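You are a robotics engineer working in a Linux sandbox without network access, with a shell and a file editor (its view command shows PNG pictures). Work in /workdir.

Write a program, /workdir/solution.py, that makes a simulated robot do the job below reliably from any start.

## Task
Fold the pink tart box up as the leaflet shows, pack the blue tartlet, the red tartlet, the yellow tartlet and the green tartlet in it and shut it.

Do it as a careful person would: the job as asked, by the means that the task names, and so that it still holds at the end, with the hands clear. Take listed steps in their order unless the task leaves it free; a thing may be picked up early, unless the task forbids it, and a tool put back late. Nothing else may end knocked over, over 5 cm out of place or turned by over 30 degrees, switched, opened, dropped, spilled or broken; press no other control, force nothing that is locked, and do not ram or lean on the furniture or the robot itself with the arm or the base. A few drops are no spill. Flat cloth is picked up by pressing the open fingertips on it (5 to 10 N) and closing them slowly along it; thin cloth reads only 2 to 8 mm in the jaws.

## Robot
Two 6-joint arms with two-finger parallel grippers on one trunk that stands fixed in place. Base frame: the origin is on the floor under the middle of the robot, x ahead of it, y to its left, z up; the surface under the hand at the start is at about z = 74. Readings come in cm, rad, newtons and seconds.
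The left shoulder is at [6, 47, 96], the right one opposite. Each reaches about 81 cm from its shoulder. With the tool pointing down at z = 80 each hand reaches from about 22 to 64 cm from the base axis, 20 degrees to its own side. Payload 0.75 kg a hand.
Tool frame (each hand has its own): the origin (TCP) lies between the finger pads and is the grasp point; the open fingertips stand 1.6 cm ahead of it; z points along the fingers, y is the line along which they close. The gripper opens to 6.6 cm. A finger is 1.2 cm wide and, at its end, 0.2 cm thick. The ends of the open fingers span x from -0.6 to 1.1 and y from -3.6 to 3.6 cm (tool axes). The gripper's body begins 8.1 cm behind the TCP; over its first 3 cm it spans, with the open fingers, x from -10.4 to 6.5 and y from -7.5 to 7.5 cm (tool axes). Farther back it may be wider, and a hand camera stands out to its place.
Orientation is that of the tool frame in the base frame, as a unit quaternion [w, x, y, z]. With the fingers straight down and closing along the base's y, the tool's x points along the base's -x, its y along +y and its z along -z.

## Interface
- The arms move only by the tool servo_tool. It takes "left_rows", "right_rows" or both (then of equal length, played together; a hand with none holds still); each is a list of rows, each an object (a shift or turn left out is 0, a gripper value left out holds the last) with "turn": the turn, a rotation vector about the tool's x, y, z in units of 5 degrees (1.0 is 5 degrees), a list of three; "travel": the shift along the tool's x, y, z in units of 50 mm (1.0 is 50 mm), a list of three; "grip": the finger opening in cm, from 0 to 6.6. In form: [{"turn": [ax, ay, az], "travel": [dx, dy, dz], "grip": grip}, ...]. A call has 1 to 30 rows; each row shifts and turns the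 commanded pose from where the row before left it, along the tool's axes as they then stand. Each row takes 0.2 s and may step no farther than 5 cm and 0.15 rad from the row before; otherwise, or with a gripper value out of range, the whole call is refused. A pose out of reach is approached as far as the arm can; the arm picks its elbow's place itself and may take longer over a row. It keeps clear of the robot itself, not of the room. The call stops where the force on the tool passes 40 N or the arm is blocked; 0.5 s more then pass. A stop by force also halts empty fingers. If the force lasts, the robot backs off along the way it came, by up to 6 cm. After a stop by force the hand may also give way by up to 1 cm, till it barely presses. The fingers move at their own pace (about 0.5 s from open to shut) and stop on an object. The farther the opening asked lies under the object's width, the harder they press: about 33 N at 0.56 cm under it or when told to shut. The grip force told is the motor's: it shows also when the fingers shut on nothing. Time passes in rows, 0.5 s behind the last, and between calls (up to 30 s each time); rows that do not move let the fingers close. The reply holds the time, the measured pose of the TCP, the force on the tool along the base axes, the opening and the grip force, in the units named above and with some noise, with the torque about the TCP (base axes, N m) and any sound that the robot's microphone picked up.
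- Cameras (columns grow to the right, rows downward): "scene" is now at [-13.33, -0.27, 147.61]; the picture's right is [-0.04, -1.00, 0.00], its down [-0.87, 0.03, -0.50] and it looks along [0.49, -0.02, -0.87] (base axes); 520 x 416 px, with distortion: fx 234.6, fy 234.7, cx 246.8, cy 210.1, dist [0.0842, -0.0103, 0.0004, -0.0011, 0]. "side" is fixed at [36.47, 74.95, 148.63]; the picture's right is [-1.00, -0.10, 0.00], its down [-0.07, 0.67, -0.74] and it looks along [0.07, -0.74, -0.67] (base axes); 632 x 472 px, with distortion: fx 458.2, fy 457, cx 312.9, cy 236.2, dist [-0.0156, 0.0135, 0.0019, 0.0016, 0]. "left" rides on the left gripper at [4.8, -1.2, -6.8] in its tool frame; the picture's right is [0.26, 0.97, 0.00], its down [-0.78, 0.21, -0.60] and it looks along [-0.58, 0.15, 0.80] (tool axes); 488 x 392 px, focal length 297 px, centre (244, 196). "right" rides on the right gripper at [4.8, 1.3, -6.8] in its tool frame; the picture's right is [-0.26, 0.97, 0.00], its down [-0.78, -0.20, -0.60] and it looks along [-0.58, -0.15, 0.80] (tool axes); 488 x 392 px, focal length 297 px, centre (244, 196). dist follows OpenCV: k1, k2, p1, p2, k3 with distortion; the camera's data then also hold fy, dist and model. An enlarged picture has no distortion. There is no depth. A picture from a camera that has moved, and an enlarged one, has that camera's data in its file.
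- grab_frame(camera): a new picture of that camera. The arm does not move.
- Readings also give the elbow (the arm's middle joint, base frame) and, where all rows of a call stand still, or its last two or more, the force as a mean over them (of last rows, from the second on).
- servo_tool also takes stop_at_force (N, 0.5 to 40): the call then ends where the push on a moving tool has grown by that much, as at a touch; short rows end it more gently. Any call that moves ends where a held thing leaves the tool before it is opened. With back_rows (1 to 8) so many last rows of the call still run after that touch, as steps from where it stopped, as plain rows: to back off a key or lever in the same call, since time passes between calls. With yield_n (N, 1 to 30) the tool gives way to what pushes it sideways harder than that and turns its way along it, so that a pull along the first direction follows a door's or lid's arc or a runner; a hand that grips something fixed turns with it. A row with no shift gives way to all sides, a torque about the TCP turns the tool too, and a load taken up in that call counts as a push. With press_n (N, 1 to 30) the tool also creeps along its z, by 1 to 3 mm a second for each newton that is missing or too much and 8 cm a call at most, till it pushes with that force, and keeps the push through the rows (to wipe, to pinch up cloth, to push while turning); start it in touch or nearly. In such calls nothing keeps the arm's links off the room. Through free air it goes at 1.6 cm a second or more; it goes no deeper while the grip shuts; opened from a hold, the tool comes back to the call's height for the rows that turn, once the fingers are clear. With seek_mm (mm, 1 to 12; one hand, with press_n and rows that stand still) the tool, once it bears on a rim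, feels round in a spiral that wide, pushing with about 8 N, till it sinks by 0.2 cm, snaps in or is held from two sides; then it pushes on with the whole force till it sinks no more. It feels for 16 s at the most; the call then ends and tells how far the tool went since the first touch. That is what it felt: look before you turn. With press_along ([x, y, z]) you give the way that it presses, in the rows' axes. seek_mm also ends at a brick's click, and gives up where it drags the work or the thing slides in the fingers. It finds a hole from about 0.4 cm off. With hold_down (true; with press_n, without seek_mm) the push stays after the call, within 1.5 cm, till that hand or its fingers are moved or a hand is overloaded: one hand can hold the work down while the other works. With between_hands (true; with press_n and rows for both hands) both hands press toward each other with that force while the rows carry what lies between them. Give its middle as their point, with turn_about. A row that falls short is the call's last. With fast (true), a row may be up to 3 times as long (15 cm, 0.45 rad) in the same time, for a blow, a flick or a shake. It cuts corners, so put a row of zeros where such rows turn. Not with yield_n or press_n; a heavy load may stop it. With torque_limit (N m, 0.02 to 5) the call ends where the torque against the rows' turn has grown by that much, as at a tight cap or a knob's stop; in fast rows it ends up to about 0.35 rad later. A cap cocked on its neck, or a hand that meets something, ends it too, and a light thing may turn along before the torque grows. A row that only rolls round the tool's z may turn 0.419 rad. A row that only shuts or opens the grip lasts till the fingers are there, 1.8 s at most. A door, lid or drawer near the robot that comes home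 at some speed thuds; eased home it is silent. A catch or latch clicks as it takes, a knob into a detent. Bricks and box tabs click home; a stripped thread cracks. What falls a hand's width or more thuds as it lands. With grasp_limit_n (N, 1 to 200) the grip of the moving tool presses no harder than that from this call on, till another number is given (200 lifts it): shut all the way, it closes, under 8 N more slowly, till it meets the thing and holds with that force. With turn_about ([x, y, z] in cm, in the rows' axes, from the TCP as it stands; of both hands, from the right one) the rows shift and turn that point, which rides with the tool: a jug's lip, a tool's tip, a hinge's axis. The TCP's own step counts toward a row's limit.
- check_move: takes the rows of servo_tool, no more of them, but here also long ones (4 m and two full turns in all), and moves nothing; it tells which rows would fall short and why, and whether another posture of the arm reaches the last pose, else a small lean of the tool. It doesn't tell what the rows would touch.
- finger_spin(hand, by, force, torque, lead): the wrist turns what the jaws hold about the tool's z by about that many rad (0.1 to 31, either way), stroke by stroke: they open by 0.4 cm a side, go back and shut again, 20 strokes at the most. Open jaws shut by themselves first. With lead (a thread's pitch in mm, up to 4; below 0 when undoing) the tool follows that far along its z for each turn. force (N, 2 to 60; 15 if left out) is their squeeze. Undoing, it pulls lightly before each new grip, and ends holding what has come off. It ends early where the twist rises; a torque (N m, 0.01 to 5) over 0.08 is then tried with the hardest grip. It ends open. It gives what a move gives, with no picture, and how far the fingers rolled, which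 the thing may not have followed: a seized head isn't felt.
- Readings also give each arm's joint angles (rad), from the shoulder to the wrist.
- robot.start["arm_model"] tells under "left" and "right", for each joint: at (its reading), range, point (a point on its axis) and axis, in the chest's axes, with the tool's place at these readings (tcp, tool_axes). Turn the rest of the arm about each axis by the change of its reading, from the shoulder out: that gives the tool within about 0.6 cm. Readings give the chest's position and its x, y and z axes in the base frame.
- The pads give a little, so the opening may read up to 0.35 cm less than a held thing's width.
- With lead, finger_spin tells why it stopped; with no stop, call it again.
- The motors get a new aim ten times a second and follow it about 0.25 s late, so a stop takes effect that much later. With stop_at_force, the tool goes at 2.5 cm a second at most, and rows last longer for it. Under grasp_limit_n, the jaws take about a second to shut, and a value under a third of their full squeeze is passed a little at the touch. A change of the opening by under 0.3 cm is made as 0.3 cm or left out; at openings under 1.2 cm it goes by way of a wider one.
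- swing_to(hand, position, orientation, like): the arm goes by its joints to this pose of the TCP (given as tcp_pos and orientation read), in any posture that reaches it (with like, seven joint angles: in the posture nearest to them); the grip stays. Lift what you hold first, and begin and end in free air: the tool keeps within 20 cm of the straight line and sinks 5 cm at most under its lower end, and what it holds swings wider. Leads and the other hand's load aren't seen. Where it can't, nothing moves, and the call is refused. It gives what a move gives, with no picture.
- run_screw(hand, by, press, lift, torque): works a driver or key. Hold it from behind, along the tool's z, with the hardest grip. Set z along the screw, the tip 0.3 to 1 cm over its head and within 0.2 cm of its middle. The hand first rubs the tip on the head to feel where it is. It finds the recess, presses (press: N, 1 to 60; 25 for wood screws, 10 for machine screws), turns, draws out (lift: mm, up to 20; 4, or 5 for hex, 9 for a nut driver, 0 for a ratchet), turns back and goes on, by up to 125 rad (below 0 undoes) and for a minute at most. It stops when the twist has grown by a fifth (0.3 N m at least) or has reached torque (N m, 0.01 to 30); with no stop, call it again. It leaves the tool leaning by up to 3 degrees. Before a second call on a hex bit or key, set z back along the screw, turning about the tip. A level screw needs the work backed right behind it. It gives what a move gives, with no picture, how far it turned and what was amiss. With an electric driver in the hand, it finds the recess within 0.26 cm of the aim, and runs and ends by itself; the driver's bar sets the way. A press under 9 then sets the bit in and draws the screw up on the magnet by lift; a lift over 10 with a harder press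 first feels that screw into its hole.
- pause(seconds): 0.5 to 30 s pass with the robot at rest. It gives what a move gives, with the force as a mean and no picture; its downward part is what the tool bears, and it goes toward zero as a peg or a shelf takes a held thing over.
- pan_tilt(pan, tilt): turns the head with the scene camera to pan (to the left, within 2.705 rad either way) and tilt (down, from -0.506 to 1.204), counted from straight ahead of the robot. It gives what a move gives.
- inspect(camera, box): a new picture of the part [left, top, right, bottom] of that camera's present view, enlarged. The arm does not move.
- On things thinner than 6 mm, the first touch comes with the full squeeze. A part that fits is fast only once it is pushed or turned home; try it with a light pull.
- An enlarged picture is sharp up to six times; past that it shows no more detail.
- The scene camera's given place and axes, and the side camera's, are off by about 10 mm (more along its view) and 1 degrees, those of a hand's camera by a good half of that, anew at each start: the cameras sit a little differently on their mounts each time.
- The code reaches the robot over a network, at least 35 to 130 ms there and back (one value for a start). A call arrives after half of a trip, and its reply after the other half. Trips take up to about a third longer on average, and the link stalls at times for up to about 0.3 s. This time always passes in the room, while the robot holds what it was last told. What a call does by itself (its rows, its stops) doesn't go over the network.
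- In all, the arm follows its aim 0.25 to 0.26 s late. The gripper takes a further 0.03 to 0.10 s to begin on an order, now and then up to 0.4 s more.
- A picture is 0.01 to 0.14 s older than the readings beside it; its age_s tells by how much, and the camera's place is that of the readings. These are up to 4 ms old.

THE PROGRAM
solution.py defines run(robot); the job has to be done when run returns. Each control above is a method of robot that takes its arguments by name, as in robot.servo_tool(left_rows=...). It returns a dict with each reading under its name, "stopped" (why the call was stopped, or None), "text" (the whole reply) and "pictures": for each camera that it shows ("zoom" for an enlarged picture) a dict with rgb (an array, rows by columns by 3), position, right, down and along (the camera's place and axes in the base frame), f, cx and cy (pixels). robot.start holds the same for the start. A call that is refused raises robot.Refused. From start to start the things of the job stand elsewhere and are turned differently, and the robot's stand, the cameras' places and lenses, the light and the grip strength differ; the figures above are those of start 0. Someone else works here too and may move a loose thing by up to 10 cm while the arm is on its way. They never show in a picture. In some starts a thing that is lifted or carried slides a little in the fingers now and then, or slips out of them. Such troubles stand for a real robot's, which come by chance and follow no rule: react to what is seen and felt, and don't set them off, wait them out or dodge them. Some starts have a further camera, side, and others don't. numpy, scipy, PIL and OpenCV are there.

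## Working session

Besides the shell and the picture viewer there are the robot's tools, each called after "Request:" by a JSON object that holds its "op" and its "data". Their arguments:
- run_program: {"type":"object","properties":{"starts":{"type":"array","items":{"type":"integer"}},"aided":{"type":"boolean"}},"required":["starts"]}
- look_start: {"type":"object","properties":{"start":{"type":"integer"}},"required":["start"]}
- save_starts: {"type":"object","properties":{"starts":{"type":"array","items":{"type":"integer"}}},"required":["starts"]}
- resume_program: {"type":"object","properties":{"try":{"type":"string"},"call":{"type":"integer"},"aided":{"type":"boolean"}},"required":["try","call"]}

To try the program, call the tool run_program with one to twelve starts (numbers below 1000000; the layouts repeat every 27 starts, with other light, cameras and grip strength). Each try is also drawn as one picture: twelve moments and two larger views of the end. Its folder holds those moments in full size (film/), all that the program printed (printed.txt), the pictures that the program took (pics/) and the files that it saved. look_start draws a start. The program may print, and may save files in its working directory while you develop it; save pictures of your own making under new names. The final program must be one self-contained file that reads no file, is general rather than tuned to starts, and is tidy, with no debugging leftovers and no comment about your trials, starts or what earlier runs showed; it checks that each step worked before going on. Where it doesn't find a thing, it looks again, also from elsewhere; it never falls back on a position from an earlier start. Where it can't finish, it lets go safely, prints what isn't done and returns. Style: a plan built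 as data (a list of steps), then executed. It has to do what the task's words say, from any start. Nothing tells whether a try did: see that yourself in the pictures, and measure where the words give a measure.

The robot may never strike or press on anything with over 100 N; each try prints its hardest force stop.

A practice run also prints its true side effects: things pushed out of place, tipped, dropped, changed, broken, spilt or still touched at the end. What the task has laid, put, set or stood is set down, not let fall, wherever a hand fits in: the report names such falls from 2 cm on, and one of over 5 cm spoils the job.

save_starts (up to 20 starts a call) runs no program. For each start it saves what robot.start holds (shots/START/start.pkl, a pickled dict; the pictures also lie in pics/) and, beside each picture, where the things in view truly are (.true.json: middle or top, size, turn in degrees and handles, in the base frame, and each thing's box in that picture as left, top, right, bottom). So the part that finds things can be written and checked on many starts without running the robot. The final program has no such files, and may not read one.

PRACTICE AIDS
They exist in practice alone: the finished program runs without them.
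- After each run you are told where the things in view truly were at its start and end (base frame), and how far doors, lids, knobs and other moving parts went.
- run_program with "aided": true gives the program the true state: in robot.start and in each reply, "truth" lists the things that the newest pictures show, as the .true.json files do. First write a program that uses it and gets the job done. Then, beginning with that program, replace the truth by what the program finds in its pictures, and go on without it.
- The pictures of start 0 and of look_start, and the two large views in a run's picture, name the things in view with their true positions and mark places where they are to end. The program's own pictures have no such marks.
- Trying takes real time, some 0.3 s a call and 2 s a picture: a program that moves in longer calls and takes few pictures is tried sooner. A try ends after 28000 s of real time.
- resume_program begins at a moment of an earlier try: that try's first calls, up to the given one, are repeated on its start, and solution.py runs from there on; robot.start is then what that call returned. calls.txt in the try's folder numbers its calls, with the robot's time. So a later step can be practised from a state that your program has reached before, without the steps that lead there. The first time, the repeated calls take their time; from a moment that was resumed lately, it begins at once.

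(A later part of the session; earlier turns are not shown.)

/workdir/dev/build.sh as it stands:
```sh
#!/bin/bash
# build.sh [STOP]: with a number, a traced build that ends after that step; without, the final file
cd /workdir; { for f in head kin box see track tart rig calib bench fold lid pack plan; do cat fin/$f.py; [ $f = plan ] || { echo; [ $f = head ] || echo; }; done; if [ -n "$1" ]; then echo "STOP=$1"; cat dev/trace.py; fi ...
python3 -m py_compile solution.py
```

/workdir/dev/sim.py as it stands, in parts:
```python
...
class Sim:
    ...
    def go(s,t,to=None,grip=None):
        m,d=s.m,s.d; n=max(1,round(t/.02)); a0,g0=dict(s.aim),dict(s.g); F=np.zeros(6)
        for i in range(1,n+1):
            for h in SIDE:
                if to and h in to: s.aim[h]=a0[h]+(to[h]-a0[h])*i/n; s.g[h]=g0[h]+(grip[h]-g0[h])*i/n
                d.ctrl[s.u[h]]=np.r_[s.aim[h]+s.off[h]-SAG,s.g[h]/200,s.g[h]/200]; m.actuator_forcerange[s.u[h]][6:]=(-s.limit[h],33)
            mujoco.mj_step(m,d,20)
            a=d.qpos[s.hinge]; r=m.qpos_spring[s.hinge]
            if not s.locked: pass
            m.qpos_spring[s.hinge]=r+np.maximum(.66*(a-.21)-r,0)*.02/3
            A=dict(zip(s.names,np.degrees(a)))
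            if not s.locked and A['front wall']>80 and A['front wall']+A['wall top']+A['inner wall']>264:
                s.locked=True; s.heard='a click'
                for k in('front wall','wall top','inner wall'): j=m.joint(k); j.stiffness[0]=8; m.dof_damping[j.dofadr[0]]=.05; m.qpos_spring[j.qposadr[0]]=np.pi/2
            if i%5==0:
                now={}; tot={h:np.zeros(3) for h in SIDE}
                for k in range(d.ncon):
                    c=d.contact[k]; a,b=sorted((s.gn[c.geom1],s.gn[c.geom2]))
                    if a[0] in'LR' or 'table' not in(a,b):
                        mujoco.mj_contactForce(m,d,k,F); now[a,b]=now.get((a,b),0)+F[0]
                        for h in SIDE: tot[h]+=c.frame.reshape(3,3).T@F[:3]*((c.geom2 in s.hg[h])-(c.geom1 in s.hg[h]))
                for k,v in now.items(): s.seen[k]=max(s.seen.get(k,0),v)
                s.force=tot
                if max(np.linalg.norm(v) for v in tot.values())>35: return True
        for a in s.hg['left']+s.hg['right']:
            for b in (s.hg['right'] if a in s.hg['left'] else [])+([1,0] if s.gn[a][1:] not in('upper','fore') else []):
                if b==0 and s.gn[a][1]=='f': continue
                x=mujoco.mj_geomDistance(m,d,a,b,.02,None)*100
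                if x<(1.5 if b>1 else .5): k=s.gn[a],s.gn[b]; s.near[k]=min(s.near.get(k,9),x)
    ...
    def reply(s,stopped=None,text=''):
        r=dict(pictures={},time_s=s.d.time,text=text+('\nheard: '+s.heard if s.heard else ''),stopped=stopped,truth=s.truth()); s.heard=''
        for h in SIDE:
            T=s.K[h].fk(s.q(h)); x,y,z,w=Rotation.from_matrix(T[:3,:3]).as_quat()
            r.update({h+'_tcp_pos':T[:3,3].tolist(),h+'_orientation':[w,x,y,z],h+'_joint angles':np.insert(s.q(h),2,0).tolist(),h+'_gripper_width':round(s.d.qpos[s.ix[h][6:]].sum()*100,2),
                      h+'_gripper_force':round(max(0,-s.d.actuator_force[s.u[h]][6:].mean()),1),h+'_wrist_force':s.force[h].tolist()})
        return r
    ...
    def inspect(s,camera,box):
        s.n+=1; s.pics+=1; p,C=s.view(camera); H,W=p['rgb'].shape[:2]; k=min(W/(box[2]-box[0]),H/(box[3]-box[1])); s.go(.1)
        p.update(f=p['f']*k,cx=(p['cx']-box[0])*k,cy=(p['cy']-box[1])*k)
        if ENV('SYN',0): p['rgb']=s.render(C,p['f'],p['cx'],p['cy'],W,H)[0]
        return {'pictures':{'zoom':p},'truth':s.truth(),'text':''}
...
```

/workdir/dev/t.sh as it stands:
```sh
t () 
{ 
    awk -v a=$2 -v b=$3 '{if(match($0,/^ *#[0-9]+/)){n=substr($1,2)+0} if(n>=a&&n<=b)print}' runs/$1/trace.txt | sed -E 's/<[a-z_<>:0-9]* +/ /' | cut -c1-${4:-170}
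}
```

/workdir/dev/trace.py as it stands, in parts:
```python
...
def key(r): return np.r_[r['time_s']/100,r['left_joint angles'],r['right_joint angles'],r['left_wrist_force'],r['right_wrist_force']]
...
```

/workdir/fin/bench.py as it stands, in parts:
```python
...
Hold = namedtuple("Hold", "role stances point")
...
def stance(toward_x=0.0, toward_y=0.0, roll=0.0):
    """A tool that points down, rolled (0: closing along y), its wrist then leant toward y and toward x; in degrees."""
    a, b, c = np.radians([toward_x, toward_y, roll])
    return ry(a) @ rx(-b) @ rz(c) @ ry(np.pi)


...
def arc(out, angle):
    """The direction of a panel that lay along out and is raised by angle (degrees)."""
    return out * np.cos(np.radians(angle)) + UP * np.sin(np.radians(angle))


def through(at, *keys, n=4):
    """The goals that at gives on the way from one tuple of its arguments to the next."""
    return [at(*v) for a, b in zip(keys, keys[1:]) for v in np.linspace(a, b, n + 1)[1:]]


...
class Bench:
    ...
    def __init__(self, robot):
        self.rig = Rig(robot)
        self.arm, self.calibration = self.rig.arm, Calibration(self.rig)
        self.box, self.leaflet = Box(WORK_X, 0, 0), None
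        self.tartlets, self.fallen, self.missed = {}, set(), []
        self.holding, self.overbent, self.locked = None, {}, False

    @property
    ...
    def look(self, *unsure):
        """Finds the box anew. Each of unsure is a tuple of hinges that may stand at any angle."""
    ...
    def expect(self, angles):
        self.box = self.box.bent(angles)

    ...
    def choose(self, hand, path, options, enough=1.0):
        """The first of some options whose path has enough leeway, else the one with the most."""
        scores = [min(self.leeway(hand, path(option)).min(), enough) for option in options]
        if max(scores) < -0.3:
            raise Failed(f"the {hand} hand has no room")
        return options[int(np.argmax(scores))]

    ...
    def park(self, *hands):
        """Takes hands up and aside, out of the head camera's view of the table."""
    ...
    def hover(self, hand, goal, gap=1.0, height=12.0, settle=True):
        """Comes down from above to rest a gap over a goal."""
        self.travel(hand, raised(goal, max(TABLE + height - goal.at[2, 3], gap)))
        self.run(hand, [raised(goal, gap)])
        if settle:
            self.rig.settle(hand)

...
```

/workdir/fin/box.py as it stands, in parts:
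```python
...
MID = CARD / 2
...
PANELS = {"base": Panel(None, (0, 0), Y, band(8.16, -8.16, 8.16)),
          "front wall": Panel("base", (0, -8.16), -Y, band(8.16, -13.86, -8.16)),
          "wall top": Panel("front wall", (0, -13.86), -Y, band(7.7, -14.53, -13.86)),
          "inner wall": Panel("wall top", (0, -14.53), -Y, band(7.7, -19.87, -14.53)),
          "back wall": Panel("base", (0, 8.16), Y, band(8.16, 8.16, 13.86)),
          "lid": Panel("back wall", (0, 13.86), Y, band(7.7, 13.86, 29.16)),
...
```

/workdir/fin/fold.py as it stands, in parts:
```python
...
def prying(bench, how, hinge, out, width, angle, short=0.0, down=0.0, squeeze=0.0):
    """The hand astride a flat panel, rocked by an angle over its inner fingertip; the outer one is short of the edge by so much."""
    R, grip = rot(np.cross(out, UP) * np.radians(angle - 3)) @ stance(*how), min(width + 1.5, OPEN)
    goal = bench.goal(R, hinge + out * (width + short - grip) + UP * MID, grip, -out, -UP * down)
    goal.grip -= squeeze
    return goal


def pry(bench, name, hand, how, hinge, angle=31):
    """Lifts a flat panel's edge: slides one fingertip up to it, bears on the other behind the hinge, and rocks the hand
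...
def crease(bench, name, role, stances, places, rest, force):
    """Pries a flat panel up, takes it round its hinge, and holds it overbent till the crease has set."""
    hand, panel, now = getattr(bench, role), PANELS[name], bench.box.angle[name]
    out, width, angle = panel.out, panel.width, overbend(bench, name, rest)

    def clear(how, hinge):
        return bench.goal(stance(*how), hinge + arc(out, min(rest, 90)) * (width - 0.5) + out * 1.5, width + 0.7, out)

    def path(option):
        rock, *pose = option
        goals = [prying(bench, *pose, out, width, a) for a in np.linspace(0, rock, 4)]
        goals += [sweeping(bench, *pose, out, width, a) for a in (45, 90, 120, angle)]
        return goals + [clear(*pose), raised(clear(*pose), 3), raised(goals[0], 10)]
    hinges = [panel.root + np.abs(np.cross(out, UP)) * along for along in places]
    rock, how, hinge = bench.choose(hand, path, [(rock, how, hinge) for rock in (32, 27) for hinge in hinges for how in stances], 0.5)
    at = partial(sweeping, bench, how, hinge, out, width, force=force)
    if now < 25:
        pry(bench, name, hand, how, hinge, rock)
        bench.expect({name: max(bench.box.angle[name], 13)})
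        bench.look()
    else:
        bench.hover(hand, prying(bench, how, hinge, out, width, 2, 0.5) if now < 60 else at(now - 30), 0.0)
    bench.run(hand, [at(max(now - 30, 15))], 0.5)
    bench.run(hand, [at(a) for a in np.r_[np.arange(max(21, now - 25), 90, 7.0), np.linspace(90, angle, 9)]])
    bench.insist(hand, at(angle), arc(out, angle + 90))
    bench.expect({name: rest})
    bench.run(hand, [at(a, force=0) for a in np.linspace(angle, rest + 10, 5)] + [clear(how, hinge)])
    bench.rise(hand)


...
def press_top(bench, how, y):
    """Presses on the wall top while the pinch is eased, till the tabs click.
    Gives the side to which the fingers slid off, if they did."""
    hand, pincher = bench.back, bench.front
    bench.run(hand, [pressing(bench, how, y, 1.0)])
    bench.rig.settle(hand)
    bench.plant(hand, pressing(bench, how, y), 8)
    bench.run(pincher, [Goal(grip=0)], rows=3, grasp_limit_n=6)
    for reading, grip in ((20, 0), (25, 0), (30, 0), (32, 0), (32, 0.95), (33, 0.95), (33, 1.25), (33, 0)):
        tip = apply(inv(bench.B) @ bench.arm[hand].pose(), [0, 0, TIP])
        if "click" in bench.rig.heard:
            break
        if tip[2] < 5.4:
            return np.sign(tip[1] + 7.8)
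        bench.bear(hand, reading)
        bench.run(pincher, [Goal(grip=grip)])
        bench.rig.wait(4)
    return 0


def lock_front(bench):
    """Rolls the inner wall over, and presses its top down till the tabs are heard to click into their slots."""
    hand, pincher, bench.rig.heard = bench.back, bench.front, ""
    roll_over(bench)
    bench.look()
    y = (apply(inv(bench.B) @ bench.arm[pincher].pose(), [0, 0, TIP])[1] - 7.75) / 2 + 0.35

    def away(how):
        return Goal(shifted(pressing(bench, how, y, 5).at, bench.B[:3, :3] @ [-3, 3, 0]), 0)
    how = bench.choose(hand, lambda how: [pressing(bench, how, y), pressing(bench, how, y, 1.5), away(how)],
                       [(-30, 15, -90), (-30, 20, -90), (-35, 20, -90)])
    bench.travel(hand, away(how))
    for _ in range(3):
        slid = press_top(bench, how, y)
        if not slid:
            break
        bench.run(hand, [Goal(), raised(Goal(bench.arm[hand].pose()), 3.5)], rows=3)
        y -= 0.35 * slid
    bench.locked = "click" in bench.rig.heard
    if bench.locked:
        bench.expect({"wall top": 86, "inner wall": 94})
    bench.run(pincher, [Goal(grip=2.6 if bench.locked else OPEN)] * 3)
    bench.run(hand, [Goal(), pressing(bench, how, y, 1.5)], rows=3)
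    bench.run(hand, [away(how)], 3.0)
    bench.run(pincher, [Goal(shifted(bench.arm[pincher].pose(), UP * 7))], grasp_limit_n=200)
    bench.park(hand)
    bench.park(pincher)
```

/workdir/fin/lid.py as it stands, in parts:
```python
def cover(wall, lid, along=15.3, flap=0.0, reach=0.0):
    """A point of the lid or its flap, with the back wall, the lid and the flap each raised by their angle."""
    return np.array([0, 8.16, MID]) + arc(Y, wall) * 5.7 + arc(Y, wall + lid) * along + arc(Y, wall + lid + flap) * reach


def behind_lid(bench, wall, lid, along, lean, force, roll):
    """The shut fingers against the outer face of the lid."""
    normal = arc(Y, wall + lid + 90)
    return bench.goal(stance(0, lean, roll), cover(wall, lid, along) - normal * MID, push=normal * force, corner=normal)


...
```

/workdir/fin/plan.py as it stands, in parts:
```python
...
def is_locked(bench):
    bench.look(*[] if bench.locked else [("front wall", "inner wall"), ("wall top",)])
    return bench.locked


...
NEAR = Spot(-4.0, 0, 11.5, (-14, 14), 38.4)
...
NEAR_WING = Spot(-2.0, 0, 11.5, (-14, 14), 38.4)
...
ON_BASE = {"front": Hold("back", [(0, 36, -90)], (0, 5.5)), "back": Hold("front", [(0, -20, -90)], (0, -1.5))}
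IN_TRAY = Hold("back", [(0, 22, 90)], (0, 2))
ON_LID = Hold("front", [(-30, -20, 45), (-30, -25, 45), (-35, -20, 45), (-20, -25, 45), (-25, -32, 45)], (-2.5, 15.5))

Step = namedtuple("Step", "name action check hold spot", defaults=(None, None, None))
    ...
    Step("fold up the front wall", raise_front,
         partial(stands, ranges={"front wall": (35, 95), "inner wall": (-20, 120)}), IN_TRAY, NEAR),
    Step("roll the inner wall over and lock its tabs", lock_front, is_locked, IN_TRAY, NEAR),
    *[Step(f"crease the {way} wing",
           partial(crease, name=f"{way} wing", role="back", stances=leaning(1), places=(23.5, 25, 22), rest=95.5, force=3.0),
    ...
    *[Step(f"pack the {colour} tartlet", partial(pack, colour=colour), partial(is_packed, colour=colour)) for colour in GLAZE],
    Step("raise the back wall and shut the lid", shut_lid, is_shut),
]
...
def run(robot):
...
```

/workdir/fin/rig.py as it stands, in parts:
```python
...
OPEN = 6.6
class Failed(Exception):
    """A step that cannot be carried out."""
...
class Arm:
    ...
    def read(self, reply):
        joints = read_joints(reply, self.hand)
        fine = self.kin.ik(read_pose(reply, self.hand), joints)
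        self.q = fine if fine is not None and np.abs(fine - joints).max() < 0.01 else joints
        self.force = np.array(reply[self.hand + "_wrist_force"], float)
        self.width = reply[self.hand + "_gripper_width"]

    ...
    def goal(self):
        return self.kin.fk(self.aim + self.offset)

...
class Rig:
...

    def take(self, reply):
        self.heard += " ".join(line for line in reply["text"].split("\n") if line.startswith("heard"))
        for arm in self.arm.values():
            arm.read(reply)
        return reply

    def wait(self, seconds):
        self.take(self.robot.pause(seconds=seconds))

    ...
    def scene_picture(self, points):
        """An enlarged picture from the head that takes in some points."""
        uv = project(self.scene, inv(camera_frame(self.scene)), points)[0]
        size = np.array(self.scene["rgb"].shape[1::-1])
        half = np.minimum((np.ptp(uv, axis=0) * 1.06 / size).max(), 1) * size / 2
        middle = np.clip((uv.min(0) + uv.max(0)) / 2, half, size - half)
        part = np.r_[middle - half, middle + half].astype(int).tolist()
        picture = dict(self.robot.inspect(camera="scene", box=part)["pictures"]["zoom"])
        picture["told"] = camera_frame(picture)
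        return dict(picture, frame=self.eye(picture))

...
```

```bash
cd /workdir && python3 - <<'EOF'
def sub(path, old, new):
    s=open(path).read(); assert s.count(old)==1,(path,old,s.count(old)); open(path,'w').write(s.replace(old,new))
sub('fin/rig.py','''    def take(self, reply):
        self.heard += " ".join(line for line in reply["text"].split("\\n") if line.startswith("heard"))
        for arm in self.arm.values():
            arm.read(reply)
        return reply
''','''    def listen(self, reply):
        self.heard += " ".join(line for line in reply["text"].split("\\n") if line.startswith("heard"))
        return reply

    def take(self, reply):
        for arm in self.arm.values():
            arm.read(reply)
        return self.listen(reply)
''')
sub('fin/rig.py','dict(self.robot.inspect(camera="scene", box=part)["pictures"]["zoom"])','dict(self.listen(self.robot.inspect(camera="scene", box=part))["pictures"]["zoom"])')
sub('fin/bench.py','''        self.holding, self.overbent, self.locked = None, {}, False
''','''        self.holding, self.overbent = None, {}

    @property
    def locked(self):
        """Whether the inner wall's tabs have been heard to click into their slots."""
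        return "click" in self.rig.heard
''')
sub('fin/fold.py','''        if "click" in bench.rig.heard:
''','''        if bench.locked:
''')
sub('fin/fold.py','hand, pincher, bench.rig.heard = bench.back, bench.front, ""','hand, pincher = bench.back, bench.front')
sub('fin/fold.py','''    bench.locked = "click" in bench.rig.heard
    if bench.locked:
        bench.expect({"wall top": 86, "inner wall": 94})
''','')
sub('fin/plan.py','''    bench.look(*[] if bench.locked else [("front wall", "inner wall"), ("wall top",)])
''','''    if bench.locked:
        bench.expect({"front wall": 90, "wall top": 86, "inner wall": 94})
    bench.look(*[] if bench.locked else [("front wall", "inner wall"), ("wall top",)])
''')
sub('fin/lid.py','''def behind_lid(''','''def raise_back(bench):
    """Takes the flap by its faces and stands the back wall and the lid up by it. Then lays them back,
    since the table has to back the lid while its wings and its flap are turned in."""
    hand, panel, now = bench.back, PANELS["flap"], bench.box.angle
    keys = [(0, 0, 30), (20, 12, 25), (55, 24, 15), (92, 29, 10)]

    def lift(how, angle, lap, lean, grip):
        point = cover(0, 0, flap=angle, reach=panel.width - (90 - angle) / 75) - arc(Y, 90 - lean) * lap + Y * MID
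        return bench.goal(stance(how[0], lean, how[2]), np.r_[point[:2], max(point[2], 0.25)], grip, Y)

    def carry(how, wall, lid, lean, grip=0.0, reach=2.4):
        return bench.goal(stance(how[0], lean, how[2]), cover(wall, lid, flap=90 - lean - wall - lid, reach=reach), grip)

    def path(how):
        return [prying(bench, how, panel.root, Y, panel.width, a) for a in (0, 16, 31)] + [carry(how, *key) for key in keys]
    how = bench.choose(hand, path, [(x, 0, roll) for x in (0, -10, 10, -20) for roll in (0, 180)])
    lift, carry, begin = partial(lift, how), partial(carry, how), keys[0]
    if now["back wall"] + now["lid"] + now["flap"] < 45:
        pry(bench, "flap", hand, how, panel.root)
        bench.run(hand, [lift(15, 1.3, 0, 5.5)], 0.5)
        bench.run(hand, through(lift, (15, 1.3, 0, 5.5), (35, 1.3, 12, 4.5), (55, 2.2, 30, 1.6), n=6), 0.6)
    else:
        begin = now["back wall"], now["lid"], np.clip(90 - now["back wall"] - now["lid"] - now["flap"], 10, 30)
        bench.hover(hand, carry(*begin, OPEN, 8), 0.0, 28.0, settle=False)
        bench.run(hand, [carry(*begin, OPEN)])
    bench.run(hand, [carry(*begin)], rows=5)
    bench.run(hand, through(carry, begin, *[key for key in keys if key[0] > begin[0]], n=10))
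    bench.expect({"back wall": 90, "lid": 30, "flap": -40})
    bench.look(("back wall", "lid"))
    risen = bench.box.angle["back wall"]
    bench.run(hand, through(carry, *keys[::-1], n=10))
    bench.rig.wait(10)
    bench.run(hand, [carry(*keys[0], 3.0), carry(*keys[0], 5.0, 8)], rows=4)
    bench.park(hand)
    bench.expect({"back wall": 3, "lid": 3, "flap": 30})
    bench.look(("back wall", "lid"), ("flap",))
    if risen < 80:
        raise Failed("the back wall did not come up")


def behind_lid(''')
sub('fin/plan.py','''IN_TRAY = Hold("back", [(0, 22, 90)], (0, 2))
''','''IN_TRAY = {"front": Hold("back", [(0, 22, 90)], (0, 2)), "back": Hold("front", [(0, -20, -90)], (0, -0.5))}
''')
sub('fin/plan.py','''(-20, 120)}), IN_TRAY, NEAR),''','''(-20, 120)}), IN_TRAY["front"], NEAR),''')
sub('fin/plan.py','''is_locked, IN_TRAY, NEAR),
''','''is_locked, IN_TRAY["front"], NEAR),
    Step("fold up the back wall and the lid", raise_back, None, IN_TRAY["back"], NEAR_WING),
''')
sub('fin/plan.py','"raise the back wall and shut the lid"','"shut the lid"')
EOF
dev/build.sh 99; ls /tmp/sim* -d 2>/dev/null; tail -20 dev/sim.py | cut -c1-240
```

```text
/tmp/sim11_0
/tmp/sim16_0
/tmp/sim17_0
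/tmp/sim20_0
/tmp/sim25_0
/tmp/sim25_1
/tmp/sim26_0
/tmp/sim2_0
/tmp/sim6_0
/tmp/sim7_0
        return {'pictures':{camera:p},'truth':s.truth(),'text':''}
    def inspect(s,camera,box):
        s.n+=1; s.pics+=1; p,C=s.view(camera); H,W=p['rgb'].shape[:2]; k=min(W/(box[2]-box[0]),H/(box[3]-box[1])); s.go(.1)
        p.update(f=p['f']*k,cx=(p['cx']-box[0])*k,cy=(p['cy']-box[1])*k)
        if ENV('SYN',0): p['rgb']=s.render(C,p['f'],p['cx'],p['cy'],W,H)[0]
        return {'pictures':{'zoom':p},'truth':s.truth(),'text':''}
    def dump(s): return [x.copy() for x in(s.d.qpos,s.d.qvel,s.m.qpos_spring,s.m.jnt_stiffness,s.m.dof_damping)],s.cmd,s.aim,s.g,s.locked,s.limit,s.d.time
    def load(s,x):
        (s.d.qpos[:],s.d.qvel[:],s.m.qpos_spring[:],k,c),s.cmd,s.aim,s.g,s.locked,s.limit,s.d.time=x
        for n in s.tarts:
            if ENV('NOTART',0): s.d.joint(n).qpos[0]=s.tarts[n][0]/100+.6
        if s.locked: s.m.jnt_stiffness[k>5]=k[k>5]; s.m.dof_damping[:]=np.maximum(c,s.m.dof_damping)
    def sheet(s,cols=4):
        if s.frames:
            F=s.frames[-12:]; cols=min(cols,len(F)); F+=[F[0]*0]*(-len(F)%cols); cv2.imwrite('/workdir/pics/t.png',np.vstack([np.hstack(F[i:i+cols]) for i in range(0,len(F),cols)])[...,::-1])
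if __name__=='__main__':
    import time; n=int(sys.argv[1]); seed=int(sys.argv[2]) if sys.argv[2:] else 0
    w=f'/tmp/sim{n}_{seed}'; os.makedirs(w,exist_ok=True); os.chdir(w); open('log.txt','w'); open('trace.txt','w'); t=time.time(); r=Sim(n,seed); os.environ['LOCAL']='1'
    try: runpy.run_path('/workdir/solution.py')['run'](r)
    finally: r.sheet(); print(open('log.txt').read(),end=''); print('== sim',n,'time',round(r.d.time),'calls',r.n,'pics',r.pics,'real',round(time.time()-t))
```

```bash
cd /workdir && sed -i 's|m.qpos_spring\[s.hinge\]=r+np.maximum(.66\*(a-.21)-r,0)\*.02/3|m.qpos_spring[s.hinge]=r+(np.maximum(.66*(a-.21)-r,0)-np.maximum(r-a-.1,0)*(a<.3)*np.isin(s.names,["back wall","lid","flap"]))*.02/3|' dev/sim.py && K=0.011 LOAD=.1 NOEW=1 BOX="(39.8,-4,0.026)" FROM=13 TO=13 python3 dev/sim.py 25 2>&1 | tail; cut -c1-200 /tmp/sim25_0/trace.txt | sed -E 's/<[a-z_<>:0-9]* +/ /' | tail -42
```

```text
13 #234 t518 k wall and the lid  bw=0(0) lid=2(2) 39.8,-2.7,2 
== sim 25 time 518 calls 31 pics 0 real 14
   choose (0, -20, -90) [ 2.4  2.3 13.1  6.  28.8  1.5 24.  17.5]
#237 travel:966 R 0.1,-0.1,10.5 e0.1,-0.0,0.0 g0.00 P0 F0 | ns=91 nfe=88 nbe=89 fs=93 ffe=90 fbe=91 frw=90 wt=90 iw=90 box=39.6,-3.8,1 blu=41.0,41.0,75.4 red=51.0,37.0,75.4 ye
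#238 hover:993 R 0.0,-0.1,1.4 e0.0,-0.0,-0.0 g0.00 P0 F0 |  | 
#240 plant:998 R -0.0,-0.1,0.5 e-0.0,-0.1,0.0 g-0.00 P14 F15 |  | Rfp-box:10 Rfm-box:4
#242 slide:1081 R 0.4,1.3,0.5 e0.2,-0.5,0.0 g-0.01 P14 F16 | box=39.9,-2.8,1 | Rfp-box:27 Rfm-box:4
   choose (-10, 0, 0) [ 1.2  0.7  8.7 12.6  1.7  2.2 22.5 10.4]
#244 travel:966 L 0.4,31.3,10.5 e0.0,-0.0,0.0 g6.29 P0 F0 |  | Rfp-box:16
#245 hover:993 L 0.4,31.3,1.2 e0.0,-0.0,0.0 g6.29 P0 F0 |  | Rfp-box:15
#246 pry:1141 L 0.4,31.3,0.2 e0.0,0.7,0.1 g6.27 P6 F10 |  | Rfp-box:15 Lfp-table:9 Lfm-lid:9
#247 pry:1143 L 0.4,31.3,0.2 e0.0,0.7,0.1 g6.28 P10 F14 |  | Lfp-table:7 Lfm-lid:8 Rfp-box:15
#248 pry:1146 L 0.4,31.0,0.4 e0.1,0.5,0.0 g5.79 P10 F13 | flap=5 | Lfp-table:6 Lfm-lid:13 Rfp-box:15 Lfp-lf:5
#249 pry:1146 L 0.5,31.0,0.8 e0.1,0.5,0.0 g5.72 P10 F12 | flap=13 | Lfp-lf:7 Lfm-lid:12 Rfp-box:15
#250 pry:1146 L 0.5,31.2,1.6 e0.1,1.1,-0.3 g4.53 P10 F9 | flap=31 | Lfp-lf:11 Lfm-lid:24 Rfp-box:15 Lfm-lf:8
#251 pry:1147 | flap=30 | Lfp-lf:11 Lfm-lf:8 Rfp-box:15
#252 pry:1149 L 0.3,30.8,1.9 e-0.1,-0.1,0.1 g6.28 P1 F2 | flap=11 | Lfp-lf:11 Lfm-lf:8 Rfp-box:15 Lfm-lid:5
#253 pry:1150 L 0.4,31.2,0.4 e0.0,-0.1,0.1 g6.29 P0 F0 |  | Lfm-lid:3 Rfp-box:15
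#254 raise_back:1379 L 0.4,31.0,0.4 e0.1,0.8,0.1 g5.57 P0 F5 | flap=13 | Rfp-box:15 Lfp-lf:5 Lfm-lid:7
#255 raise_back:1380 L 0.9,31.0,2.2 e0.6,1.0,-0.1 g1.63 P0 F3 | flap=43 box=39.9,-2.9,1 | Lfp-lf:8 Lfm-lid:5 Rfp-box:18
#256 raise_back:1385 L 0.5,30.5,2.2 e0.1,0.2,-0.1 g0.35 P0 F4 | lid=1 flap=55 box=39.9,-2.8,2 | Lfp-lf:16 Rfp-box:25 Lfm-lf:18 Rfm-box:1
#257 raise_back:1386 L 0.7,1.0,21.5 e0.3,0.5,0.1 g0.28 P0 F2 | bw=88 lid=32 flap=-34 | Lfp-lf:16 Lfm-lf:18 Rfp-box:16
#259 raise_back:1390 L 0.7,30.6,2.4 e0.3,0.2,0.1 g0.34 P0 F4 | bw=0 lid=1 flap=55 | Lfp-lf:16 Lfm-lf:18 Rfp-box:14
#260 raise_back:1391 | lid=0 flap=56 box=39.8,-2.7,2 | Lfp-lf:16 Lfm-lf:18 Rfp-box:15
#261 raise_back:1392 L 0.4,33.1,7.2 e-0.0,-0.1,0.1 g5.00 P0 F0 | lid=2 flap=28 | Lfp-lf:2 Lfm-lf:1 Rfp-box:14
#262 rise:951 L 0.4,33.1,22.7 e-0.0,-0.1,0.1 g5.00 P0 F0 |  | Rfp-box:14
#263 travel:966 L -6.5,44.6,22.5 e-0.0,-0.1,0.1 g5.00 P0 F0 |  | Rfp-box:14
13 #234 t518 k wall and the lid  bw=0(0) lid=2(2) 39.8,-2.7,2 
```

```bash
cd /workdir && dev/build.sh 14 && sed -n 336,340p runs/061_start304/calls.txt; cat dev/resume
```

```text
336 642.9 s servo_tool
337 643.0 s inspect
338 644.3 s pause
339 644.4 s inspect
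340 644.7 s inspect
```

Request:
{"op": "resume_program", "data": {"try": "061_start304", "call": 338, "aided": true}}

```text
start 304: the program ran to its end; ended at 817 s after 72 calls; force stops 0; side effects: tartbox lid is still touched; picture: runs/063_start304/film.png
truly, at the start (base frame, cm): pink tart box middle [32.3, -4.8, 74.1], turned 168.0 degrees; blue tartlet middle [28.4, 22.9, 75.4], turned -155.0 degrees; pink tart box inside top [32.2, -5.0, 74.3], turned 168.0 degrees; red tartlet middle [56.6, 16.4, 75.4], turned 98.0 degrees; yellow tartlet middle [52.8, -35.3, 75.4], turned -115.0 degrees; green tartlet middle [28.9, -51.6, 75.4], turned -130.0 degrees; pink tart box front wall middle [34.5, 6.0, 74.1], turned to -0.0 degrees (shut 90.0, open 0.0); pink tart box wall top middle [35.2, 9.1, 74.1], turned to -0.0 degrees (shut 90.0, open 0.0); pink tart box inner wall middle [35.8, 12.2, 74.1], turned to -0.0 degrees (shut 90.0, open 0.0); pink tart box right front ear middle [23.7, 8.0, 74.1], turned to -0.0 degrees (shut 90.0, open 0.0); pink tart box left front ear middle [45.2, 3.5, 74.1], turned to -0.0 degrees (shut 90.0, open 0.0); pink tart box right side middle [21.5, -2.5, 74.1], turned to -0.0 degrees (shut 90.0, open 0.0); pink tart box left side middle [43.1, -7.0, 74.1], turned to -0.0 degrees (shut 90.0, open 0.0); pink tart box left lid wing middle [37.5, -28.2, 74.1], turned to 0.0 degrees (shut 90.0, open 0.0); pink tart box left back ear middle [40.8, -17.6, 74.1], turned to 0.0 degrees (shut 90.0, open 0.0); pink tart box lid middle [27.9, -25.9, 74.1], turned to 0.0 degrees (shut 90.0, open 0.0)
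truly, at the end (base frame, cm): pink tart box middle [39.9, 1.8, 74.7], turned 178.0 degrees; blue tartlet middle [35.2, 33.0, 75.4], turned -133.0 degrees; pink tart box inside top [39.9, 1.7, 74.9], turned 178.0 degrees; red tartlet middle [49.0, 31.3, 75.4], turned 109.0 degrees; yellow tartlet middle [52.8, -35.3, 75.4], turned -115.0 degrees; green tartlet middle [28.9, -51.6, 75.4], turned -130.0 degrees; pink tart box back wall middle [39.6, -9.2, 74.2], turned to 1.4 degrees (shut 90.0, open 0.0); pink tart box lid middle [39.2, -19.7, 74.1], turned to 1.7 degrees (shut 90.0, open 0.0); pink tart box right back ear middle [34.5, -5.9, 77.2], turned to 91.0 degrees (shut 90.0, open 0.0); pink tart box right lid wing middle [29.3, -19.7, 74.2], turned to 0.3 degrees (shut 90.0, open 0.0); pink tart box left back ear middle [44.8, -6.3, 77.2], turned to 90.5 degrees (shut 90.0, open 0.0); pink tart box left lid wing middle [46.5, -20.2, 76.3], turned to 100.4 degrees (shut 90.0, open 0.0); pink tart box right side middle [31.7, 1.9, 77.6], turned to 90.2 degrees (shut 90.0, open 0.0); pink tart box lid flap middle [38.9, -29.4, 75.3], turned to 28.2 degrees (shut 90.0, open 0.0); pink tart box left side middle [48.0, 1.4, 77.6], turned to 90.2 degrees (shut 90.0, open 0.0); pink tart box inner wall middle [40.1, 9.1, 78.2], turned to 101.2 degrees (shut 90.0, open 0.0)
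truly, parts that move: pink tart box front wall turns from 90 (shut) to 0 (open) degrees: -0 at the start, -0.2 to 90.5 on the way, 89.6 at the end; pink tart box wall top turns from 90 (shut) to 0 (open) degrees: -0 at the start, -2.1 to 79.5 on the way, 78.1 at the end; pink tart box inner wall turns from 90 (shut) to 0 (open) degrees: -0 at the start, -0 to 135.5 on the way, 101.2 at the end; pink tart box right front ear turns from 90 (shut) to 0 (open) degrees: -0 at the start, -70.8 to 158.5 on the way, 89.6 at the end; pink tart box left front ear turns from 90 (shut) to 0 (open) degrees: -0 at the start, -73.1 to 155.3 on the way, 89.6 at the end; pink tart box right side turns from 90 (shut) to 0 (open) degrees: -0 at the start, -0 to 158.7 on the way, 90.2 at the end; pink tart box left side turns from 90 (shut) to 0 (open) degrees: -0 at the start, -0 to 159.4 on the way, 90.2 at the end; pink tart box left lid wing turns from 90 (shut) to 0 (open) degrees: 0 at the start, 0 to 168.2 on the way, 100.4 at the end
```

```bash
cd /workdir; cat runs/063_start304/log.txt; . dev/t.sh; t 063_start304 338 420 200
```

```text
resumed /workdir/runs/061_start304/s13.npy 0.0
13 #339 t736 k wall and the lid  bw=1(1) lid=6(3) 39.7,1.6,179 
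14 #373 t817 rease the far wing  fw=99(100) 40.0,1.8,178 
#340 look 39.7,4.4,177.2 v223/0 err -0.23,0.04,0.2  WRONG wt=85(78) nfe=95(90) iw=94(101) 0.3s
#341 look 39.7,4.4,177.2 v224/1 err -0.21,0.04,0.2  WRONG wt=85(78) nfe=95(90) iw=94(101) 0.2s
   choose (0, -20, -90) [ 2.4  2.3 13.1  6.6 29.1  1.5 24.5 14.8]
#342 travel:966 L 0.0,-0.5,10.4 e0.0,-0.5,-0.1 g0.00 P0 F7 | wt=78 iw=101 frw=90 fs=90 ns=90 ffe=90 nfe=90 fbe=91 nbe=91 box=39.9,4.4,177 blu=35.2,33.0,75.4 red=49.0,31.3,75.4 yel=52.8,-35.3,75.4 gre=
#343 hover:993 L -0.4,-0.4,1.5 e-0.4,-0.3,0.1 g0.00 P0 F2 |  
#344 settle:731 L -0.3,-0.4,1.0 e-0.3,-0.3,-0.4 g0.00 P0 F8 |  
#345 settle:731 L 0.2,-0.0,1.7 e0.2,0.0,0.2 g0.00 P0 F5 |  
#346 look 39.7,4.4,177.2 v196/1 err -0.23,0.04,0.2  WRONG iw=94(101) wt=85(78) nfe=95(90) 0.2s
#347 plant:998 L 0.2,-0.0,0.7 e0.1,0.0,0.3 g0.00 P14 F23 | box=39.9,4.3,177 
#348 look 39.7,4.4,177.2 v198/1 err -0.20,0.09,0.2  WRONG iw=94(101) wt=85(78) nfe=95(90) 0.2s
#349 slide:1081 L 0.5,2.5,0.7 e0.3,0.3,0.3 g0.00 P14 F18 | box=40.2,1.7,177 
#350 look 39.9,1.8,177.3 v209/2 err -0.26,0.12,0.3  WRONG iw=94(101) wt=85(78) nfe=95(90) 0.2s
   choose (-10, 0, 0) [ 1.1  0.9  8.5 12.2  2.2  2.2 21.  16.7]
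#351 travel:966 R 0.7,30.8,10.8 e0.3,-0.5,0.4 g6.29 P0 F6 |  
#352 hover:993 R 0.4,31.1,1.3 e0.0,-0.2,0.1 g6.29 P0 F3 |  
#353 settle:731 R 0.4,31.2,1.2 e0.0,-0.1,-0.0 g6.29 P0 F4 |  
#354 pry:1141 R 0.5,31.1,0.4 e0.1,0.6,0.2 g6.16 P6 F27 | box=40.2,1.8,177 
#355 pry:1143 R 0.5,31.1,0.4 e0.2,0.5,0.2 g6.14 P7 F27 |  
#356 pry:1146 R 0.6,30.9,0.6 e0.2,0.4,0.2 g5.81 P7 F21 | flap=4 
#357 pry:1146 R 0.6,30.8,0.9 e0.2,0.3,0.2 g5.76 P7 F20 | flap=13 
#358 pry:1146 R 0.6,30.4,1.9 e0.3,0.2,0.1 g5.53 P7 F21 | flap=37 
#359 pry:1147 |  
#360 pry:1149 R 0.6,30.5,2.1 e0.2,-0.4,0.3 g6.28 P1 F8 | flap=17 box=40.2,1.8,178 
#361 pry:1150 R 0.5,30.9,0.7 e0.2,-0.4,0.5 g6.28 P0 F8 |  
#362 raise_back:1379 R 0.9,30.8,0.5 e0.5,0.6,0.2 g5.54 P0 F20 | flap=16 
#363 raise_back:1380 R 0.3,29.9,2.2 e-0.0,-0.1,-0.0 g1.64 P0 F2 | flap=33 lid=4 box=40.2,1.9,178 
#364 raise_back:1385 R 0.0,29.6,2.7 e-0.3,-0.8,0.4 g0.42 P0 F11 | flap=49 lid=3 box=40.1,1.8,177 
#365 raise_back:1386 R -0.2,0.4,21.1 e-0.6,-0.1,-0.3 g0.36 P0 F19 | flap=-32 bw=90 box=40.0,1.5,179 
#366 look 39.7,1.6,178.6 v105/14 err -0.27,0.05,-0.4 bw=91 lid=29 WRONG flap=-40(-32) iw=94(101) wt=85(78) nfe=95(90) 4.8s
#367 raise_back:1390 R 0.3,30.2,2.5 e-0.1,-0.2,0.2 g0.39 P0 F4 | flap=52 
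#368 raise_back:1391 |  
#369 raise_back:1392 R 0.6,32.9,7.6 e0.2,-0.3,0.4 g4.97 P0 F7 | flap=28 
#370 rise:951 R 0.5,33.3,23.7 e0.2,0.2,1.1 g4.97 P0 F5 | bw=1 
#371 travel:966 R -6.6,43.4,23.0 e-0.2,-0.0,0.5 g4.97 P0 F6 |  
#372 look 39.7,1.6,179.0 v203/3 err -0.27,0.12,-0.0 bw=1 lid=6 flap=30 WRONG iw=94(101) wt=84(78) nfe=95(90) 5.8s
13 #339 t736 k wall and the lid  bw=1(1) lid=6(3) 39.7,1.6,179 
#374 look 39.7,1.6,179.0 v203/4 err -0.28,0.13,-0.0  WRONG iw=94(101) wt=84(78) nfe=95(90) 0.2s
#375 rise:951 L 0.2,-0.4,12.6 e0.2,0.1,0.1 g0.00 P0 F5 | bw=2 box=39.8,2.0,179 
#376 travel:966 L -7.9,-40.3,22.9 e0.2,-0.3,0.4 g0.00 P0 F6 | lid=6 
#377 look 39.5,2.1,179.1 v230/2 err -0.26,0.07,0.1  WRONG wt=84(78) nfe=95(90) iw=94(101) 0.3s
   choose (-30, -25, 45) [ 1.7  1.3 12.3 16.  15.3  1.1  6.7 21.4]
#378 travel:966 L -2.0,15.4,10.5 e0.3,-0.4,-0.2 g0.00 P0 F12 |  
#379 hover:993 L -2.0,15.6,1.4 e0.3,-0.2,-0.1 g0.00 P0 F12 | box=39.8,2.0,179 t1 
#380 settle:731 L -2.0,15.8,1.7 e0.3,0.1,0.2 g0.00 P0 F7 | box=39.7,1.9,179 
#381 settle:731 L -2.2,16.0,1.7 e0.0,0.2,0.2 g0.00 P0 F10 |  
#382 look 39.5,2.0,179.2 v153/0 err -0.19,0.13,0.2  WRONG iw=94(101) 0.3s
#383 plant:998 L -2.1,16.0,1.1 e0.2,0.2,0.6 g0.00 P14 F21 | bw=1 lid=2 box=39.7,1.9,179 t3 
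#385 look 39.9,1.8,178.5 v139/7 err 0.17,-0.07,-0.5  WRONG bw=-3(1) iw=94(101) 0.5s
   choose (32, (0, 30, 90), array([ 7.7 , 23.5 ,  0.14])) [ 0.8  2.7  4.9  9.2  4.3  1.7 23.8  7. ]
#386 travel:966 R 10.4,22.9,10.9 e0.5,-0.2,0.3 g6.17 P0 F8 | fbe=90 
#387 hover:993 R 10.3,22.7,1.6 e0.4,-0.4,0.3 g6.17 P0 F7 |  
#388 settle:731 R 9.7,22.9,1.4 e-0.1,-0.2,0.1 g6.17 P0 F9 |  
#389 pry:1141 R 9.5,23.3,0.4 e0.3,0.1,0.1 g6.21 P6 F11 |  
#390 pry:1143 R 9.5,23.3,0.4 e0.3,0.2,0.1 g6.21 P15 F14 | box=39.8,1.9,179 t3 
#391 pry:1146 R 9.6,23.3,0.6 e0.5,0.6,0.0 g5.95 P15 F16 | fw=5 
#392 pry:1146 R 9.6,23.3,0.9 e0.5,0.7,0.0 g5.62 P15 F15 | fw=13 
#393 pry:1146 R 9.1,23.4,1.9 e0.5,1.2,-0.1 g5.24 P15 F17 | fw=37 
#394 pry:1147 | box=39.8,1.8,178 t3 
#395 pry:1149 R 9.3,22.7,2.2 e-0.1,-0.4,0.2 g6.34 P1 F9 | fw=17 box=39.9,1.8,178 t3 
#396 pry:1150 R 9.7,22.8,0.5 e-0.2,-0.3,0.1 g6.34 P0 F9 |  
#397 look 40.0,1.8,177.8 v127/6 err 0.05,-0.03,-0.2  WRONG bw=-4(1) flap=32(28) 0.2s
#398 crease:1201 R 9.3,22.9,1.2 e0.6,-0.2,0.7 g5.63 P0 F13 | fw=26 
#399 crease:1202 R 1.3,23.0,1.5 e-0.3,-0.1,-0.1 g5.58 P3 F6 | fw=165 
#400 insist:1012 | fw=166 
#401 insist:1016 R 1.3,23.0,1.3 e-0.3,-0.1,-0.2 g5.56 P2 F6 | fw=167 
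#402 insist:1012 |  
#403 insist:1016 R 1.3,23.1,1.3 e-0.3,-0.0,-0.3 g5.58 P0 F3 | fw=168 
#404 insist:1012 |  
#405 insist:1016 R 1.4,23.1,1.3 e-0.2,-0.0,-0.3 g5.56 P3 F3 |  
#406 insist:1012 | fw=167 
#407 insist:1016 R 1.6,23.2,1.3 e0.0,0.1,-0.2 g5.56 P5 F2 | fw=166 
#408 crease:1205 R 6.3,23.0,4.8 e-0.2,-0.1,0.1 g5.56 P0 F7 | fw=100 
#409 rise:951 R 6.3,23.1,13.1 e-0.1,-0.0,0.4 g5.56 P0 F5 |  
#410 look 40.0,1.8,177.7 v139/3 err 0.09,-0.03,-0.3 fw=99 WRONG bw=-5(1) iw=94(101) 1.2s
14 #373 t817 rease the far wing  fw=99(100) 40.0,1.8,178 
```

```bash
cd /workdir && python3 - <<'EOF'
def sub(path, old, new):
    s=open(path).read(); assert s.count(old)==1,(path,old,s.count(old)); open(path,'w').write(s.replace(old,new))
sub('fin/lid.py','''    bench.run(hand, through(carry, *keys[::-1], n=10))
    bench.rig.wait(10)
''','''    bench.run(hand, through(carry, keys[-1], (55, 5, 15), (35, -20, 25), (20, -25, 30), n=10))
    bench.rig.wait(4)
    bench.run(hand, through(carry, (20, -25, 30), keys[0], n=8))
    bench.rig.wait(10)
''')
sub('fin/lid.py','bench.expect({"back wall": 3, "lid": 3, "flap": 30})','bench.expect({"back wall": 3, "lid": -3, "flap": 30})')
sub('fin/fold.py','''    if now < 25:
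        pry(bench, name''','''    if now < 18:
        pry(bench, name''')
EOF
dev/build.sh 17
```

```text
(no output)
```

Request:
{"op": "resume_program", "data": {"try": "061_start304", "call": 338, "aided": true}}

```text
start 304: the program ran to its end; ended at 965 s after 152 calls; force stops 0; side effects: none; picture: runs/064_start304/film.png
truly, at the start (base frame, cm): pink tart box middle [32.3, -4.8, 74.1], turned 168.0 degrees; blue tartlet middle [28.4, 22.9, 75.4], turned -155.0 degrees; pink tart box inside top [32.2, -5.0, 74.3], turned 168.0 degrees; red tartlet middle [56.6, 16.4, 75.4], turned 98.0 degrees; yellow tartlet middle [52.8, -35.3, 75.4], turned -115.0 degrees; green tartlet middle [28.9, -51.6, 75.4], turned -130.0 degrees; pink tart box front wall middle [34.5, 6.0, 74.1], turned to -0.0 degrees (shut 90.0, open 0.0); pink tart box wall top middle [35.2, 9.1, 74.1], turned to -0.0 degrees (shut 90.0, open 0.0); pink tart box inner wall middle [35.8, 12.2, 74.1], turned to -0.0 degrees (shut 90.0, open 0.0); pink tart box right front ear middle [23.7, 8.0, 74.1], turned to -0.0 degrees (shut 90.0, open 0.0); pink tart box left front ear middle [45.2, 3.5, 74.1], turned to -0.0 degrees (shut 90.0, open 0.0); pink tart box right side middle [21.5, -2.5, 74.1], turned to -0.0 degrees (shut 90.0, open 0.0); pink tart box left side middle [43.1, -7.0, 74.1], turned to -0.0 degrees (shut 90.0, open 0.0); pink tart box left lid wing middle [37.5, -28.2, 74.1], turned to 0.0 degrees (shut 90.0, open 0.0); pink tart box left back ear middle [40.8, -17.6, 74.1], turned to 0.0 degrees (shut 90.0, open 0.0); pink tart box lid middle [27.9, -25.9, 74.1], turned to 0.0 degrees (shut 90.0, open 0.0)
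truly, at the end (base frame, cm): pink tart box middle [39.5, 3.2, 74.1], turned 179.0 degrees; blue tartlet middle [42.4, -0.7, 75.7], turned 159.0 degrees; pink tart box inside top [39.5, 3.0, 74.3], turned 179.0 degrees; red tartlet middle [49.0, 31.3, 75.4], turned 109.0 degrees; yellow tartlet middle [52.8, -35.3, 75.4], turned -115.0 degrees; green tartlet middle [28.9, -51.6, 75.4], turned -130.0 degrees; pink tart box lid flap middle [39.2, -27.1, 77.6], turned to 57.3 degrees (shut 90.0, open 0.0); pink tart box right lid wing middle [31.8, -18.4, 77.1], turned to 96.5 degrees (shut 90.0, open 0.0); pink tart box lid middle [39.3, -18.3, 74.9], turned to 3.8 degrees (shut 90.0, open 0.0); pink tart box left lid wing middle [46.6, -18.6, 77.1], turned to 99.1 degrees (shut 90.0, open 0.0); pink tart box wall top middle [39.6, 11.0, 79.9], turned to 77.7 degrees (shut 90.0, open 0.0); pink tart box front wall middle [39.6, 11.3, 77.0], turned to 89.6 degrees (shut 90.0, open 0.0); pink tart box inner wall middle [39.6, 10.6, 77.2], turned to 101.5 degrees (shut 90.0, open 0.0); pink tart box back wall middle [39.4, -7.9, 74.2], turned to 0.8 degrees (shut 90.0, open 0.0); pink tart box right back ear middle [34.2, -4.5, 77.0], turned to 90.9 degrees (shut 90.0, open 0.0); notebook middle [69.5, 37.0, 74.6], turned -84.0 degrees
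truly, parts that move: pink tart box front wall turns from 90 (shut) to 0 (open) degrees: -0 at the start, -0 to 89.6 on the way, 89.6 at the end; pink tart box wall top turns from 90 (shut) to 0 (open) degrees: -0 at the start, -0 to 78.3 on the way, 77.7 at the end; pink tart box inner wall turns from 90 (shut) to 0 (open) degrees: -0 at the start, -0 to 101.5 on the way, 101.5 at the end; pink tart box right front ear turns from 90 (shut) to 0 (open) degrees: -0 at the start, -0 to -0 on the way, -0 at the end; pink tart box left front ear turns from 90 (shut) to 0 (open) degrees: -0 at the start, -0 to -0 on the way, -0 at the end; pink tart box right side turns from 90 (shut) to 0 (open) degrees: -0 at the start, -0 to 90.3 on the way, 90.2 at the end; pink tart box left side turns from 90 (shut) to 0 (open) degrees: -0 at the start, -0 to 90.3 on the way, 90.2 at the end; pink tart box left lid wing turns from 90 (shut) to 0 (open) degrees: 0 at the start, 0 to 166.6 on the way, 99.1 at the end
```

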